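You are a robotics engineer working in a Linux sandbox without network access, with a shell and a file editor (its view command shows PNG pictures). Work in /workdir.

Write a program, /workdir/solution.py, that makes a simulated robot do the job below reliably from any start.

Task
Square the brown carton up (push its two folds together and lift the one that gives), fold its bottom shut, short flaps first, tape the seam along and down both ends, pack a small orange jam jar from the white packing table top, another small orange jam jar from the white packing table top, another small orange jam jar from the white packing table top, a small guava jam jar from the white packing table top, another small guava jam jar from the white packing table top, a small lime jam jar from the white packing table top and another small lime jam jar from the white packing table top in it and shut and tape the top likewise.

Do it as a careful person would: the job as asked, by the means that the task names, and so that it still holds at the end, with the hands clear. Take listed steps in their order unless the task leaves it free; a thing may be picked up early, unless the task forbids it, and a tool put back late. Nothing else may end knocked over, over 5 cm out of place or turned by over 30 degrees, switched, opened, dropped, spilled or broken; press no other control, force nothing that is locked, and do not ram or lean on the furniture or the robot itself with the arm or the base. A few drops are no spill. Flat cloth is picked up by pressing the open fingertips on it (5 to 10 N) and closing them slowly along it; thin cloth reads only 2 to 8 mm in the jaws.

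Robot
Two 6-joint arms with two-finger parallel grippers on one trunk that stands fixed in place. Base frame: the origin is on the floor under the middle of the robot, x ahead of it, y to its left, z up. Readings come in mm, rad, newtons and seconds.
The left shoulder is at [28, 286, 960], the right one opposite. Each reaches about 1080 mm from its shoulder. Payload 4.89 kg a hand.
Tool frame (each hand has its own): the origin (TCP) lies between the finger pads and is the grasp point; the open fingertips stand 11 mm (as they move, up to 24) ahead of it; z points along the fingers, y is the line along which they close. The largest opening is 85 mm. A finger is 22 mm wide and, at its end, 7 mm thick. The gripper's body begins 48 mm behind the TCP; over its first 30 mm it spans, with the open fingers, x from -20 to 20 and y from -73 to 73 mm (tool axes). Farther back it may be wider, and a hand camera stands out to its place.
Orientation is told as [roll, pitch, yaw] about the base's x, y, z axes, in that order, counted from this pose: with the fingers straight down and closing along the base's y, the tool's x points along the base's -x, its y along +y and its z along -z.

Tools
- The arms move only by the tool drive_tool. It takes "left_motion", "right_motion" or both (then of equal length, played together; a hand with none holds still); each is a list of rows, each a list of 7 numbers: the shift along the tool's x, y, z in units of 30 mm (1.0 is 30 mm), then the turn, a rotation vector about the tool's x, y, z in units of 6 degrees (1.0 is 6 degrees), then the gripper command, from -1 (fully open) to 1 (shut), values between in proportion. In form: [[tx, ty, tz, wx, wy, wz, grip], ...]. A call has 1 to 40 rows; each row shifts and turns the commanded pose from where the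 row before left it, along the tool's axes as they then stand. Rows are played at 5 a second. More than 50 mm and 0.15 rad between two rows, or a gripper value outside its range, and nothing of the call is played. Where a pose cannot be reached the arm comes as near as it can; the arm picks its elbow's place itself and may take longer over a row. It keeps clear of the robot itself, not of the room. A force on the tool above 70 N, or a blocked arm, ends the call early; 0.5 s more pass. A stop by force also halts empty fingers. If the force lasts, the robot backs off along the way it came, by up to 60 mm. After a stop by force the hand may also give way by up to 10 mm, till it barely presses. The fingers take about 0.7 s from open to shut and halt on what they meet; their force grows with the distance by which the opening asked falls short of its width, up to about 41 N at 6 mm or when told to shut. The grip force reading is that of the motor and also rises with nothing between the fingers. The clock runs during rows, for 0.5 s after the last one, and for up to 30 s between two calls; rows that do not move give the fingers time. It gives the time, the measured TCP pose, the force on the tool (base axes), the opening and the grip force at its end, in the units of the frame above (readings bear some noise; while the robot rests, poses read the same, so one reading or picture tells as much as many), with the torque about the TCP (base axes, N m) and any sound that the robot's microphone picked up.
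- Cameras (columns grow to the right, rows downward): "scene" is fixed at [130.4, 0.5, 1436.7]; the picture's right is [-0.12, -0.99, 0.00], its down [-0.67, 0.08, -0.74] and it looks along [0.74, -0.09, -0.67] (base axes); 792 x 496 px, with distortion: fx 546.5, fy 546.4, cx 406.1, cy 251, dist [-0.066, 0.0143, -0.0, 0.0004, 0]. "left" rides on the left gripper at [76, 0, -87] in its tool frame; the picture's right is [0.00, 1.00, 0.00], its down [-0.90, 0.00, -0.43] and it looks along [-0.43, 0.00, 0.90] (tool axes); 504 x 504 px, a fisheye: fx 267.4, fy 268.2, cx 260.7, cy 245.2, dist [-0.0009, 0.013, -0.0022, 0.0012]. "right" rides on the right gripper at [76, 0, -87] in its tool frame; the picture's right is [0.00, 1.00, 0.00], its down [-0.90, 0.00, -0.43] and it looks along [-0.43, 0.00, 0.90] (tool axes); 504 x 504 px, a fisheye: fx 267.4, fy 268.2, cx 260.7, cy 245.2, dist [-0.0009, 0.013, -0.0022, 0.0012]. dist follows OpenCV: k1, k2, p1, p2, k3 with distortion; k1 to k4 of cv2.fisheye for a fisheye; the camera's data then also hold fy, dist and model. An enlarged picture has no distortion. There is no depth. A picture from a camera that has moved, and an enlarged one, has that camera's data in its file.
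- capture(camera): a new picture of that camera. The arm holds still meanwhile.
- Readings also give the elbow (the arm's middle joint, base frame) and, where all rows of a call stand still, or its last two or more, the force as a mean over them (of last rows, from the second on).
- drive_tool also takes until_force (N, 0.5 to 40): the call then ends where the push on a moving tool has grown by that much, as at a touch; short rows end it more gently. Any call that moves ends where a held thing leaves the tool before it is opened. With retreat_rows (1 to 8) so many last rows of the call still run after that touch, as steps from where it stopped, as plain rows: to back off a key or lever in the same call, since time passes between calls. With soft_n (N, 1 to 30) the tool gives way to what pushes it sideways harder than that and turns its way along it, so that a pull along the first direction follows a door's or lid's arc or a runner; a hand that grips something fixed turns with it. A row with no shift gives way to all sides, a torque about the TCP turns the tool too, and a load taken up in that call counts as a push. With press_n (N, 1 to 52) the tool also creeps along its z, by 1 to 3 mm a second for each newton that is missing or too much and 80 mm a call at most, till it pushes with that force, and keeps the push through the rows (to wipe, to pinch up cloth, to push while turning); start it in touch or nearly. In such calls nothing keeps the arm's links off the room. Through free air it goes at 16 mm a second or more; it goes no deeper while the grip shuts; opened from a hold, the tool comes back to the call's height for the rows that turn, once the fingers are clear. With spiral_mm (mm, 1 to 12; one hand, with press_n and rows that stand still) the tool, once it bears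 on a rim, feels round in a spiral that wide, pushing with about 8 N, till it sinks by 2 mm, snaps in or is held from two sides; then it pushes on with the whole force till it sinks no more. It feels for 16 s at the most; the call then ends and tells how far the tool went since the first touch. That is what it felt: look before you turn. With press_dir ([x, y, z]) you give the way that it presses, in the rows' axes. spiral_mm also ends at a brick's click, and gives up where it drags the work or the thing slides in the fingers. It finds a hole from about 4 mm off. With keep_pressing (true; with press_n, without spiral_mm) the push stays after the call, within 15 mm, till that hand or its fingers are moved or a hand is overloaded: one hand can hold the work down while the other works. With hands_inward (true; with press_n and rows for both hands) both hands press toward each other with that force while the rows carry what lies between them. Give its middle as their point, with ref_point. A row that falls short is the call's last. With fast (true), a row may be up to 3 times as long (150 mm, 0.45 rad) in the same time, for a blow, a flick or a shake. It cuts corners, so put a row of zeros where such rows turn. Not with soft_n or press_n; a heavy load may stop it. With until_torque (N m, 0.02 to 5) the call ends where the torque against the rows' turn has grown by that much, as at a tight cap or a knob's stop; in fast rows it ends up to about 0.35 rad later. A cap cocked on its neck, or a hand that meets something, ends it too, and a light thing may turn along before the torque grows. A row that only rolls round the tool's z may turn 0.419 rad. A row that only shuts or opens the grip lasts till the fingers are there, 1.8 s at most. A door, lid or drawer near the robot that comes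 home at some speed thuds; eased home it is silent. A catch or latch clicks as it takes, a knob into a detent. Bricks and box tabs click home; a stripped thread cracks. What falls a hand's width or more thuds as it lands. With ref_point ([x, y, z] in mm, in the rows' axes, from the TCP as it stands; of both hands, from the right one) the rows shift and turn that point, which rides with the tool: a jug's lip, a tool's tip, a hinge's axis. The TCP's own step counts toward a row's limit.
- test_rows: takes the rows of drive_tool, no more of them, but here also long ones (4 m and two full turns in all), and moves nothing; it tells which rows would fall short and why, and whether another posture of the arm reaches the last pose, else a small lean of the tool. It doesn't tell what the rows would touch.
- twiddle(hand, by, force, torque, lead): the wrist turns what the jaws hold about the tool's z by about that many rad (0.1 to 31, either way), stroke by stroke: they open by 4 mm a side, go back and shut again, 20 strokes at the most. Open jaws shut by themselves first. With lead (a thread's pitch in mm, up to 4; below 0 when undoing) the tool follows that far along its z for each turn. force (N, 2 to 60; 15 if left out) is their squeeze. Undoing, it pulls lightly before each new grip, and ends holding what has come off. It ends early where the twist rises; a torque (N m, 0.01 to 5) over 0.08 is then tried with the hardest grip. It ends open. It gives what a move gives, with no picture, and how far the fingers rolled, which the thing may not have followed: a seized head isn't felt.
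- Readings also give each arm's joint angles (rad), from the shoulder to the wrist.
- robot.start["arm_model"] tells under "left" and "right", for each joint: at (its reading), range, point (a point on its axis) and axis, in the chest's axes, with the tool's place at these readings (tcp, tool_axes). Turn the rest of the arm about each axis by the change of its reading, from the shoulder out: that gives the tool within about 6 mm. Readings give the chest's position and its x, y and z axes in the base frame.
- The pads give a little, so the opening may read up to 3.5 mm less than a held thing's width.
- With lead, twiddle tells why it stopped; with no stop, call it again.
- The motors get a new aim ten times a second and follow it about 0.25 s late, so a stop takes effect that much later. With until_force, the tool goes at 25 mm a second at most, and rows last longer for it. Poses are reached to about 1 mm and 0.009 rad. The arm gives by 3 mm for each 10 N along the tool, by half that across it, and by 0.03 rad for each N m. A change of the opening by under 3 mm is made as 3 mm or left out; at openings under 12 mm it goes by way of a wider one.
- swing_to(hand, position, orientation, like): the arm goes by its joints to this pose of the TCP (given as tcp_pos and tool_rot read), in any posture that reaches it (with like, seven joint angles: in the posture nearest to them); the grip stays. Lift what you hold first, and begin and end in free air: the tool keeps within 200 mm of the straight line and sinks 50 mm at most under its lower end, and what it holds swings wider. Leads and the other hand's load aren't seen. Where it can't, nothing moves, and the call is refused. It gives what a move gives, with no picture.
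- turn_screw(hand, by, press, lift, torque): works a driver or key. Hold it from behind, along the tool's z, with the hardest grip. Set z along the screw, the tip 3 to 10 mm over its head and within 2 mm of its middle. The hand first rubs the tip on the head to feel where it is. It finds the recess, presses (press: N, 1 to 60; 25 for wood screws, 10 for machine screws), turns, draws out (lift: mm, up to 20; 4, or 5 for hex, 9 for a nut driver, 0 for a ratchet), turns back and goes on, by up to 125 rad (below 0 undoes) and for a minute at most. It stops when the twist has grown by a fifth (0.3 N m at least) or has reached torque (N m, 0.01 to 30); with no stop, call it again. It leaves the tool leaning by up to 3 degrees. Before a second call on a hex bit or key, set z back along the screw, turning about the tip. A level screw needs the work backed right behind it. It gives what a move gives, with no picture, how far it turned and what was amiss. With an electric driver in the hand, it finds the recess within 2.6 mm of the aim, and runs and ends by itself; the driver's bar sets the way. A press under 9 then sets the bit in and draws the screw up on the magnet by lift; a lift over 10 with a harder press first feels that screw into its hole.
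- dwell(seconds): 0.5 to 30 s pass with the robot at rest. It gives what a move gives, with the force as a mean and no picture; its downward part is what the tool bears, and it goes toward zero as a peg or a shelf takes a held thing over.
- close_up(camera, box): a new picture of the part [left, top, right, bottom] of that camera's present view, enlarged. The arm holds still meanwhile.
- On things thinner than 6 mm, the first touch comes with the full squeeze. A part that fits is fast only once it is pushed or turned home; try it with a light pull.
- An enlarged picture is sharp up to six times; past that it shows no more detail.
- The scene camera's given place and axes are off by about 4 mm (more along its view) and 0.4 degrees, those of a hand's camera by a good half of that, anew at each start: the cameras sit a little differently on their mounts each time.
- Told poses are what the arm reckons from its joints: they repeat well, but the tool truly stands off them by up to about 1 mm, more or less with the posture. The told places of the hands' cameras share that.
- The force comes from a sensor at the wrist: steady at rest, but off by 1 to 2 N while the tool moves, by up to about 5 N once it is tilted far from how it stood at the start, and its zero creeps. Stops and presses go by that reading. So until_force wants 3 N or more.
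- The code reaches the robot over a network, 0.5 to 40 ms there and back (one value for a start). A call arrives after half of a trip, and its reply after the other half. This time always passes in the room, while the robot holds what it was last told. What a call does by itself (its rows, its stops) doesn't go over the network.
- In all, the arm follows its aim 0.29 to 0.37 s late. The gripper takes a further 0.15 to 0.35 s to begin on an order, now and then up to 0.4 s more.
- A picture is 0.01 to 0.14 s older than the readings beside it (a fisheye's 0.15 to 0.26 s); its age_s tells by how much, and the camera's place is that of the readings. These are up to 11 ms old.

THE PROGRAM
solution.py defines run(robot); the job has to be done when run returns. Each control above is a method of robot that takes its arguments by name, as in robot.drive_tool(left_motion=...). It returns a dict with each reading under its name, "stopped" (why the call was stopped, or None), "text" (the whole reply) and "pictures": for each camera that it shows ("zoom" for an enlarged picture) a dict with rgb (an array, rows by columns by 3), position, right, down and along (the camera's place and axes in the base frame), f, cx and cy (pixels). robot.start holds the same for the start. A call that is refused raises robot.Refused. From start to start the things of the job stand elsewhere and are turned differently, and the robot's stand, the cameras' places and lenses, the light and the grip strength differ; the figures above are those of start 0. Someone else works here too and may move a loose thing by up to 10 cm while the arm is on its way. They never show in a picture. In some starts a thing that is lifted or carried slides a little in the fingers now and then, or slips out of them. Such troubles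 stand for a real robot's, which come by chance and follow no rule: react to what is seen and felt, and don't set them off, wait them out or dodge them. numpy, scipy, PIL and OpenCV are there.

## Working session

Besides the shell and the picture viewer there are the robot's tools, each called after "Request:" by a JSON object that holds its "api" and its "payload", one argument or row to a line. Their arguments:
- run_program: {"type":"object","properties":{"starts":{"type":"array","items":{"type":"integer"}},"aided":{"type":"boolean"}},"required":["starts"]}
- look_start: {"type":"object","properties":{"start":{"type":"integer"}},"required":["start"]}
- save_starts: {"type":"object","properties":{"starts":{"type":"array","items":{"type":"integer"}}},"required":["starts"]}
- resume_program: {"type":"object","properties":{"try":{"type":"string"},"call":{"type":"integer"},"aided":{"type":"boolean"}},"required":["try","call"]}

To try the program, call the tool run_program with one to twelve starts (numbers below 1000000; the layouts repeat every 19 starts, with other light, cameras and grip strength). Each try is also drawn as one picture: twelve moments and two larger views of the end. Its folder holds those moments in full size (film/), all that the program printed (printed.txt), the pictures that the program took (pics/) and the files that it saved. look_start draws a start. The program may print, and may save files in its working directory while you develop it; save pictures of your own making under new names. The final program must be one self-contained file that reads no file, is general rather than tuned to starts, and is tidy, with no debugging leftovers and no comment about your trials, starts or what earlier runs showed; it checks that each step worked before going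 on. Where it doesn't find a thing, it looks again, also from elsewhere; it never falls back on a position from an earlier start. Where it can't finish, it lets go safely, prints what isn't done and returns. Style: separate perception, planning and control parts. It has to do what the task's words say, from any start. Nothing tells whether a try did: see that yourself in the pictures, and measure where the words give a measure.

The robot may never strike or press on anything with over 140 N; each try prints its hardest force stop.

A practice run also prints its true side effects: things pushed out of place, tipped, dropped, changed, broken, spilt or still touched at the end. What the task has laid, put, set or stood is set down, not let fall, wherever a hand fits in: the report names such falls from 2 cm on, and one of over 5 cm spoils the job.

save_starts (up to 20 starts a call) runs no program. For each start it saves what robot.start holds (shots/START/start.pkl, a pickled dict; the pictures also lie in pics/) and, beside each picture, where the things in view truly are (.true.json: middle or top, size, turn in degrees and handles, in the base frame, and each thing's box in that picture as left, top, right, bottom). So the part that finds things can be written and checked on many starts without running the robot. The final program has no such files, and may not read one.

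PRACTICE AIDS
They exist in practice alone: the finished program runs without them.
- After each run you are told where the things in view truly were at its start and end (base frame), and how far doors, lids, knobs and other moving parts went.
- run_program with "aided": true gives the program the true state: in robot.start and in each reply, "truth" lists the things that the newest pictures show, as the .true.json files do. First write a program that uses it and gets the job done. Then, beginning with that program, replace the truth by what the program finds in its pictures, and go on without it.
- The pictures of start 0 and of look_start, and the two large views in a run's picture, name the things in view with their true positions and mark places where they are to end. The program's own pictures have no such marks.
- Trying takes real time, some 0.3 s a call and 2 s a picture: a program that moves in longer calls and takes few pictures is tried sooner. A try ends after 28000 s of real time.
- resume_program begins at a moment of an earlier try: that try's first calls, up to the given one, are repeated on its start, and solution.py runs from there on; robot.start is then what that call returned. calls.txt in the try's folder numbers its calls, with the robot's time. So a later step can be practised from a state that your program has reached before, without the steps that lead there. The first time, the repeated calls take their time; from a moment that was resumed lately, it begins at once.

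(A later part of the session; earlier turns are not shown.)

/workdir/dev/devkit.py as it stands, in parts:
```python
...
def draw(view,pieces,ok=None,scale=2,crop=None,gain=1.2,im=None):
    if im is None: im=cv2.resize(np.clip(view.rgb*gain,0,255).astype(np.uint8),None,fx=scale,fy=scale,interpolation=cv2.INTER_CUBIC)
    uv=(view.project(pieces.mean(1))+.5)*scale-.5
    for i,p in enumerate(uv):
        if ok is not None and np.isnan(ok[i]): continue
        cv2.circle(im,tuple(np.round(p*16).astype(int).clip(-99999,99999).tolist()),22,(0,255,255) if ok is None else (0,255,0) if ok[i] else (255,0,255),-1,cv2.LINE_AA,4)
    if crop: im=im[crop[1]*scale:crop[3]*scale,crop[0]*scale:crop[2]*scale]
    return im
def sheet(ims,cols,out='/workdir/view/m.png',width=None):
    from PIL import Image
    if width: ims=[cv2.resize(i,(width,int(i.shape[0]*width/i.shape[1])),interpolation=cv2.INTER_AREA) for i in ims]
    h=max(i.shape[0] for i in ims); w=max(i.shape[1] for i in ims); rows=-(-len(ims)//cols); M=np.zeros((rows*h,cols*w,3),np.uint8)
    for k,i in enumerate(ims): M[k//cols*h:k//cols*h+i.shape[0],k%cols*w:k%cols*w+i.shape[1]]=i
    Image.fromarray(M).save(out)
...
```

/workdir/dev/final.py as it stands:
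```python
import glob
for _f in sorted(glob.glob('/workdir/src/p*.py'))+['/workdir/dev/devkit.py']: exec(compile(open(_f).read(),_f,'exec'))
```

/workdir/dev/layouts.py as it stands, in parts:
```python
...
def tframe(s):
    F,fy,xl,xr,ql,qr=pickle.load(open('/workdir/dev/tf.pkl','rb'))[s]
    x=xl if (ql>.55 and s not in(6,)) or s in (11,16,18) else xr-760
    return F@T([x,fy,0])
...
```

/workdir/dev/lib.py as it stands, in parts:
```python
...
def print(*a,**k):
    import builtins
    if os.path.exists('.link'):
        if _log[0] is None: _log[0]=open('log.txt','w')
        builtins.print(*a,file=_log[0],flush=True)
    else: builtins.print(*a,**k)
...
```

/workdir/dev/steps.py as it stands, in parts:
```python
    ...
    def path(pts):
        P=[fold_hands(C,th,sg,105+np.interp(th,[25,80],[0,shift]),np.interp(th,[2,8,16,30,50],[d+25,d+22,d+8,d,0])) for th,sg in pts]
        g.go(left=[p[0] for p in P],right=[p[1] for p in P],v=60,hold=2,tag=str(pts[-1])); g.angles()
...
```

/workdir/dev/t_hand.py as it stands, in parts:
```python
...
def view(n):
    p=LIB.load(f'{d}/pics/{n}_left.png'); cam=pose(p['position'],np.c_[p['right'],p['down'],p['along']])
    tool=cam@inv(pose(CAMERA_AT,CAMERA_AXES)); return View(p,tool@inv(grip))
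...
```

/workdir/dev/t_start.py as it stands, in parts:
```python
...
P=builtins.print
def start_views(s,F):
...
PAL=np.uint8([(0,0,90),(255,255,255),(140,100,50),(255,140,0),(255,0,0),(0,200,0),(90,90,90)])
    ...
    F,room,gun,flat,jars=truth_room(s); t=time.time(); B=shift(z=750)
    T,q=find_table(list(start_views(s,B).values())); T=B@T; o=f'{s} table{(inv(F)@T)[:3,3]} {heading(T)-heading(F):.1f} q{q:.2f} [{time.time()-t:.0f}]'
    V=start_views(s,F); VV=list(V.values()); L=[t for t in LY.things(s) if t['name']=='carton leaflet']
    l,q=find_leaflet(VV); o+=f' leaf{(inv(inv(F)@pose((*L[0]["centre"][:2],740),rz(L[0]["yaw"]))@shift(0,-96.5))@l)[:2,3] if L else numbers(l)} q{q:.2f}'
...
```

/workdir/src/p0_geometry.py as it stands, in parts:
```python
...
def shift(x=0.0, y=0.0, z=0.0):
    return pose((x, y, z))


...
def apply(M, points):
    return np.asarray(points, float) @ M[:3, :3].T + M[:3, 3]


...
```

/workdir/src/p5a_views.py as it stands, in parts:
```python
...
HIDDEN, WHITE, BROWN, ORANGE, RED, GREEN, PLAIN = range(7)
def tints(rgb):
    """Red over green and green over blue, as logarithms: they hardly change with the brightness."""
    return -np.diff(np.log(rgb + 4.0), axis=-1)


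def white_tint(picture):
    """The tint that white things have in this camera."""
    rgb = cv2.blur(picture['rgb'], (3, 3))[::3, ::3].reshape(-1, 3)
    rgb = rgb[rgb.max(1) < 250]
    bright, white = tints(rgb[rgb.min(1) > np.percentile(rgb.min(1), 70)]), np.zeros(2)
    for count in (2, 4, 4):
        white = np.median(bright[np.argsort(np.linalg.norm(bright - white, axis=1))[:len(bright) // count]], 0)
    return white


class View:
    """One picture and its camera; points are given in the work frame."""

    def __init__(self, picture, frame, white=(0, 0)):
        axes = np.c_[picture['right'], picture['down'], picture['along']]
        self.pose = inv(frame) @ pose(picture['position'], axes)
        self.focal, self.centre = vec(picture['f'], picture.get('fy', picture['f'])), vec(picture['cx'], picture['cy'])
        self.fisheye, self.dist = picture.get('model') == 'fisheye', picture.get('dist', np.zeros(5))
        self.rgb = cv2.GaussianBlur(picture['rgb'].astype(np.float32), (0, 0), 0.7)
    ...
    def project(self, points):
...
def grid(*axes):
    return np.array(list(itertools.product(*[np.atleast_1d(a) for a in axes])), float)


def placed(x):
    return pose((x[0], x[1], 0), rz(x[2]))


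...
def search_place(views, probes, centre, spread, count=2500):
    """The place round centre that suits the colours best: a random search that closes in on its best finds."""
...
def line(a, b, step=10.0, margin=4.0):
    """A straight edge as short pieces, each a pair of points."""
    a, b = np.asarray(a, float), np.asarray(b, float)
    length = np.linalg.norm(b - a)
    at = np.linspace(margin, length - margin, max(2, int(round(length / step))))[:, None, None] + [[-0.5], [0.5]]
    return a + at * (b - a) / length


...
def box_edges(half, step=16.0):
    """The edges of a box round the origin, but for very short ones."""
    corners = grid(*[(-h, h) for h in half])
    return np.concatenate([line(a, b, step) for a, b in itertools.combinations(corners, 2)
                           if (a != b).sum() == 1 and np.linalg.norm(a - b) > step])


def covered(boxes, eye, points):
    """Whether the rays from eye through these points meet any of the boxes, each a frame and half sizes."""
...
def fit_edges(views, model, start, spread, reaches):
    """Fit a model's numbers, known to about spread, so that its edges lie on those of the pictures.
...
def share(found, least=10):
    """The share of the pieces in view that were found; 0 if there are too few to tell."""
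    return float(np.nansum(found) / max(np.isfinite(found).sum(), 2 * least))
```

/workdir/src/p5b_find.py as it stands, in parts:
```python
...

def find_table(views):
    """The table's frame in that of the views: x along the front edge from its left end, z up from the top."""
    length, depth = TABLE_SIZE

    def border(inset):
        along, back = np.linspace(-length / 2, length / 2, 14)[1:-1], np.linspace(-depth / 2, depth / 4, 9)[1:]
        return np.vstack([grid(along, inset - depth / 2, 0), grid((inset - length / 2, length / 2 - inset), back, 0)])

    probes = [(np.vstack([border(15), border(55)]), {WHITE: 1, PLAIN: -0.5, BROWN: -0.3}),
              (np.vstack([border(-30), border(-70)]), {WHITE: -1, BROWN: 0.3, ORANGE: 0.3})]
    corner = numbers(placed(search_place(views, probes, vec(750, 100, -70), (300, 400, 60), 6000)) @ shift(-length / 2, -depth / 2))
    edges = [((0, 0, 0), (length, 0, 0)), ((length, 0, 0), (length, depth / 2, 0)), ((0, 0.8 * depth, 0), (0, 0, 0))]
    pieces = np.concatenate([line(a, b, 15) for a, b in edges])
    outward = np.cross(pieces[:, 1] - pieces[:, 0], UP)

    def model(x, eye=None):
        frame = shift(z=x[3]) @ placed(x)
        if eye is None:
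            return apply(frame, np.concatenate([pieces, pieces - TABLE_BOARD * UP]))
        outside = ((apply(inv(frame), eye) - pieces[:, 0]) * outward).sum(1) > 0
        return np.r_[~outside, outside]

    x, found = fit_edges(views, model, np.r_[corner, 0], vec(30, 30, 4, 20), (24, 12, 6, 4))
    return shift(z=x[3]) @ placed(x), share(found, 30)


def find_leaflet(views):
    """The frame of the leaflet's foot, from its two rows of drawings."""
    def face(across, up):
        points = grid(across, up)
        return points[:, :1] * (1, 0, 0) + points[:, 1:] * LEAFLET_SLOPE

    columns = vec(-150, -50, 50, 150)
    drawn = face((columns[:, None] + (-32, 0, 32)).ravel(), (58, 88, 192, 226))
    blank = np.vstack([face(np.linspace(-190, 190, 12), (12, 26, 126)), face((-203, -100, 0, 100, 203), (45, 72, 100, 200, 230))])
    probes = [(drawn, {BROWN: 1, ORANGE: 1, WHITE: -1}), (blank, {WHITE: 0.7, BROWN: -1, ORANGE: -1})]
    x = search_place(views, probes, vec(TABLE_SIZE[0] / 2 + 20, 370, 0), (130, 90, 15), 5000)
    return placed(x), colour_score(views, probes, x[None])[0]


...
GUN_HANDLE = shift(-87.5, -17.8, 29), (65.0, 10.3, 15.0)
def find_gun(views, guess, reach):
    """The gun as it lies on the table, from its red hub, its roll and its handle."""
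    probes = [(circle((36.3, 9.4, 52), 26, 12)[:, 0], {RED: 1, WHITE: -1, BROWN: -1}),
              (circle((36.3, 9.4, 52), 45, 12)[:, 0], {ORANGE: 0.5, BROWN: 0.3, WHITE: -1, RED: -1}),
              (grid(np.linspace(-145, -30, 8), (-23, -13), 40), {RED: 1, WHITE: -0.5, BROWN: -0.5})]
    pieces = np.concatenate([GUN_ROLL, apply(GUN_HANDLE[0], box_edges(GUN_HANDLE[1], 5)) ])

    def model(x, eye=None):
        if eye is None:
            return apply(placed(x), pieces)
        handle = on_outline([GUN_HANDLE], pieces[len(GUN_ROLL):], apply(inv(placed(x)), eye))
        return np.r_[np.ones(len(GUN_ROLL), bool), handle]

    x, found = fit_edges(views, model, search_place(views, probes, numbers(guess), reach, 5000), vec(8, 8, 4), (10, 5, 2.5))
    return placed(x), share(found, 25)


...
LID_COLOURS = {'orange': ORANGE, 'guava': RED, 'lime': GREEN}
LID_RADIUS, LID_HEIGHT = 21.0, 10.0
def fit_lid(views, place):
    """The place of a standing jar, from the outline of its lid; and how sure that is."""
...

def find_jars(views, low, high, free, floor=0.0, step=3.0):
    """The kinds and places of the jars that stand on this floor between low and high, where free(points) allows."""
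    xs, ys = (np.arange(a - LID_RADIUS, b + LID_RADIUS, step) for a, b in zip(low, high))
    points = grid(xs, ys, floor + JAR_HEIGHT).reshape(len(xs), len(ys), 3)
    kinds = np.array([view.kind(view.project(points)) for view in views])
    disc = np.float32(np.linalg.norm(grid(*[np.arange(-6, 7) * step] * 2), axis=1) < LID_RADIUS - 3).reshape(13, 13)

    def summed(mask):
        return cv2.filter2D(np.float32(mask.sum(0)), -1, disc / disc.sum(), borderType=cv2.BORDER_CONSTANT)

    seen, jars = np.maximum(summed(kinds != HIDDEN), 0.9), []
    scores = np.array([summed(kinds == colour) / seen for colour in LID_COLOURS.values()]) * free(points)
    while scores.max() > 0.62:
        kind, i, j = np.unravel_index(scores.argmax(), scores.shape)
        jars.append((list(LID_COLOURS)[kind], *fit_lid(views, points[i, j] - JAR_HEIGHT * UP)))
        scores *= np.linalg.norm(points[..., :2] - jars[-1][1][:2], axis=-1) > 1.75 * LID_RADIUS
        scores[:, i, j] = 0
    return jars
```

```bash
cd /workdir && python3 - <<'E'
p='/workdir/src/p5b_find.py'; s=open(p).read()
old=s[s.index("def find_table"):s.index("def find_leaflet")]
new='''def search_table(views):
    """Roughly the table's frame in that of the views: x along the front edge from its left end, z up from the top."""
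    length, depth = TABLE_SIZE
    points = grid(np.arange(-length / 2 - 140, length / 2 + 141, 40), np.arange(-depth / 2 - 180, 60, 40), 0)
    inside = (np.abs(points[:, 0]) < length / 2) & (points[:, 1] > -depth / 2)
    probes = [(points[inside], {WHITE: 1}), (points[~inside], {WHITE: -1.5})]
    return placed(search_place(views, probes, vec(750, 100, -70), (300, 400, 60), 6000)) @ shift(-length / 2, -depth / 2)


def fit_table(views, loose):
    """The table's frame near that of the views, whose height is known to about loose; and how sure that is."""
    length, depth = TABLE_SIZE
    edges = [((0, 0, 0), (length, 0, 0)), ((length, 0, 0), (length, depth / 2, 0)), ((0, 0.8 * depth, 0), (0, 0, 0))]
    pieces = np.concatenate([line(a, b, 15) for a, b in edges])
    outward = np.cross(pieces[:, 1] - pieces[:, 0], UP)

    def model(x, eye=None):
        frame = shift(z=x[3]) @ placed(x)
        if eye is None:
            return apply(frame, np.concatenate([pieces, pieces - TABLE_BOARD * UP]))
        outside = ((apply(inv(frame), eye) - pieces[:, 0]) * outward).sum(1) > 0
        return np.r_[~outside, outside]

    x, found = fit_edges(views, model, np.zeros(4), vec(30, 30, 4, loose), (24, 12, 6, 4))
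    return shift(z=x[3]) @ placed(x), share(found, 30)


'''
s=s.replace(old,new)
s=s.replace("box_edges(GUN_HANDLE[1], 5)) ])","box_edges(GUN_HANDLE[1], 5))])")
old=s[s.index("def find_jars"):]
new='''def find_jars(views, low, high, boxes, floor=0.0, step=3.0):
    """The kinds and places of the jars that stand on this floor between low and high, and how sure each is.

    What lies in line with one of the boxes is left out."""
    xs, ys = (np.arange(a - LID_RADIUS, b + LID_RADIUS, step) for a, b in zip(low, high))
    points = grid(xs, ys, floor + JAR_HEIGHT).reshape(len(xs), len(ys), 3)
    kinds = np.array([np.where(covered(boxes, view.place, points), HIDDEN, view.kind(view.project(points))) for view in views])
    disc = np.float32(np.linalg.norm(grid(*[np.arange(-6, 7) * step] * 2), axis=1) < LID_RADIUS - 3).reshape(13, 13)

    def summed(mask):
        return cv2.filter2D(np.float32(mask.sum(0)), -1, disc / disc.sum(), borderType=cv2.BORDER_CONSTANT)

    seen, jars = np.maximum(summed(kinds != HIDDEN), 0.9), []
    scores = np.array([summed(kinds == colour) / seen for colour in LID_COLOURS.values()])
    while scores.max() > 0.62:
        kind, i, j = np.unravel_index(scores.argmax(), scores.shape)
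        jars.append((list(LID_COLOURS)[kind], *fit_lid(views, points[i, j] - JAR_HEIGHT * UP)))
        scores *= np.linalg.norm(points[..., :2] - jars[-1][1][:2], axis=-1) > 1.75 * LID_RADIUS
        scores[:, i, j] = 0
    return jars
'''
s=s.replace(old,new); open(p,'w').write(s)
p='/workdir/dev/t_start.py'; s=open(p).read()
s=s.replace("T,q=find_table(list(start_views(s,B).values())); T=B@T;","B=B@search_table(list(start_views(s,B).values())); T,q=fit_table(list(start_views(s,B).values()),20); T=B@T;")
s=s.replace("    V=start_views(s,F);","    P(o); continue\n    V=start_views(s,F);")
open('/workdir/dev/t_table.py','w').write(s)
E
export OMP_NUM_THREADS=1 OPENBLAS_NUM_THREADS=1; (python3 dev/t_table.py 0 1 2 3 4 5 6 7 8 9 > /tmp/a & python3 dev/t_table.py 10 11 12 13 14 15 16 17 18 > /tmp/b; wait; cat /tmp/a /tmp/b)
```

```text
0 table[-2.7  6.  -2.5] -0.3 q0.92 [1]
1 table[-11.1 757.3   2.1] -89.9 q0.71 [1]
2 table[3.7 2.5 1.1] -0.2 q0.76 [1]
3 table[-8.2  2.5 -1.1] -0.2 q0.56 [1]
4 table[-0.4  0.   2.4] 0.2 q0.53 [1]
5 table[-1.8  3.1  0.1] -0.3 q0.80 [1]
6 table[ 5.6 -6.5  9.1] -0.2 q0.60 [1]
7 table[ 0.4 -0.7  2.4] 0.1 q0.71 [1]
8 table[  5.1 246.   -4.9] 0.2 q0.68 [1]
9 table[123.4  24.8  13.4] 25.8 q0.26 [1]
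10 table[10.4  2.8 -3.8] -0.1 q0.70 [1]
11 table[ -0.8 171.5   9.8] -13.0 q0.24 [1]
12 table[ 2.6 -2.4  1.2] 0.4 q0.66 [1]
13 table[  4.8 301.9  -4. ] -0.2 q0.57 [1]
14 table[-21.8   7.6  -0.6] -0.0 q0.66 [1]
15 table[ 8.4  3.7 -3.8] -0.3 q0.62 [1]
16 table[  5.7 320.   10.6] -3.0 q0.30 [1]
17 table[ 6.   1.7 -4.1] -0.1 q0.75 [1]
18 table[-52.7 345.1  20.3] -13.9 q0.21 [1]
```

```bash
cd /workdir && rm view/m.png; cat > dev/t_kinds.py <<'E'
from t_start import *
ims=[]
for s in map(int,sys.argv[1:]):
    F=LY.tframe(s); V=start_views(s,F); row=[]
    for c in ('left','right','scene'):
        v=V[c]; im=PAL[v.kinds]; im=(im*.75+v.rgb*.25).astype(np.uint8)
        row.append(draw(v,np.concatenate([line((0,0,0),(760,0,0)),line((0,0,0),(0,600,0)),line((760,0,0),(760,600,0))]),scale=1,im=im)[:496])
    ims.append(np.hstack(row))
sheet(ims,1,width=1300)
E
cd dev; python3 t_kinds.py 8 9 11
```

```text
(no output)
```

View /workdir/view/m.png

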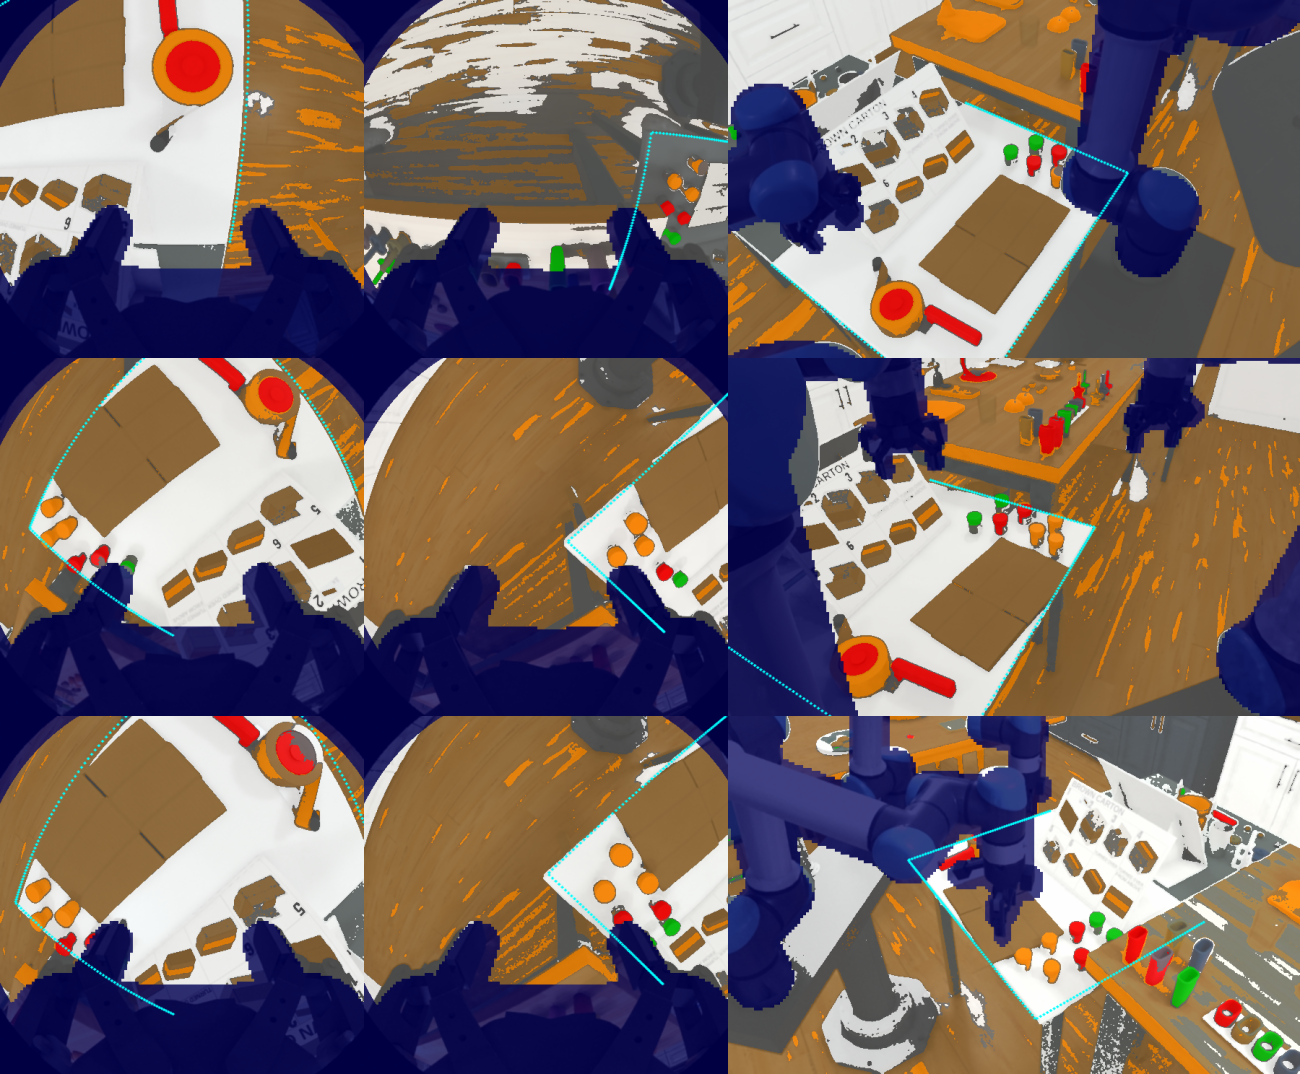

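```bash
cd /workdir && python3 - <<'E'
p='/workdir/src/p5a_views.py'; s=open(p).read()
old=s[s.index("    bright, white = tints("):s.index("class View")]
new='''    bright = tints(rgb[rgb.min(1) > np.percentile(rgb.min(1), 70)])
    white = np.median(bright[np.argsort(np.linalg.norm(bright, axis=1))[:len(bright) // 20]], 0)
    for _ in range(4):
        white = np.median(bright[np.linalg.norm(bright - white, axis=1) < 0.07], 0)
    return white


'''
s=s.replace(old,new); open(p,'w').write(s)
p='/workdir/src/p5b_find.py'; s=open(p).read()
old=s[s.index("    points = grid(np.arange(-length / 2 - 140"):s.index("    return placed(search_place(views, probes, vec(750")]
new='''    points = grid(np.arange(-length / 2 - 100, length / 2 + 101, 40), np.arange(-depth / 2 - 260, 100, 40), 0)
    inset = np.minimum(length / 2 - np.abs(points[:, 0]), points[:, 1] + depth / 2)
    probes = [(points[(inset > 0) & (inset < 130)], {WHITE: 1, RED: 1, GREEN: 1, BROWN: 0.2}), (points[inset < 0], {WHITE: -3})]
'''
s=s.replace(old,new).replace("vec(750, 100, -70), (300, 400, 60), 6000)","vec(750, 100, -65), (300, 400, 50), 12000)"); open(p,'w').write(s)
E
export OMP_NUM_THREADS=1 OPENBLAS_NUM_THREADS=1; (python3 dev/t_table.py 0 1 2 3 4 5 6 7 8 9 > /tmp/a & python3 dev/t_table.py 10 11 12 13 14 15 16 17 18 > /tmp/b; wait; cat /tmp/a /tmp/b); python3 - <<'E'
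import sys; sys.path.insert(0,'/workdir/dev')
from final import *
builtins.print([np.round(apply(LY.tframe(s),(380,300,0))[:2]).tolist() for s in range(19)])
E
```

```text
0 table[-2.6  6.  -2.4] -0.3 q0.92 [2]
1 table[-11.5  -3.    0. ] 0.0 q0.69 [2]
2 table[  5.  -24.4  -2. ] 0.0 q0.46 [2]
3 table[-8.2  2.5 -1. ] -0.2 q0.56 [2]
4 table[-1.   3.   4.1] -0.1 q0.50 [2]
5 table[-1.8  3.1  0.1] -0.3 q0.80 [2]
6 table[ 5.6 -6.5  9. ] -0.2 q0.59 [2]
7 table[-0.  -1.   2.1] 0.2 q0.73 [2]
8 table[ 4.2  5.7 -8.6] -0.0 q0.96 [2]
9 table[ 7.7 -0.9  1.2] 0.0 q0.70 [2]
10 table[10.5  2.7 -4.1] -0.0 q0.69 [2]
11 table[ 4.1 38.9 10.5] -4.1 q0.47 [2]
12 table[ 2.7 -2.4  1.2] 0.4 q0.66 [2]
13 table[ 4.3  9.9 -4.7] -0.1 q0.87 [2]
14 table[-21.8   7.6  -0.7] -0.0 q0.65 [2]
15 table[ 8.4  3.7 -3.8] -0.3 q0.62 [2]
16 table[14.7 -1.2  0.2] -0.1 q0.62 [2]
17 table[ 6.2  1.7 -4.1] -0.1 q0.75 [2]
18 table[-0.9 -1.3  0.8] -0.1 q0.74 [2]
[[827.0, 168.0], [732.0, -10.0], [721.0, 208.0], [768.0, 239.0], [764.0, 172.0], [732.0, 205.0], [800.0, 149.0], [728.0, 282.0], [507.0, -310.0], [641.0, 145.0], [685.0, 255.0], [637.0, 147.0], [765.0, 105.0], [504.0, -363.0], [733.0, 118.0], [650.0, 217.0], [565.0, -300.0], [787.0, 214.0], [511.0, -316.0]]
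```

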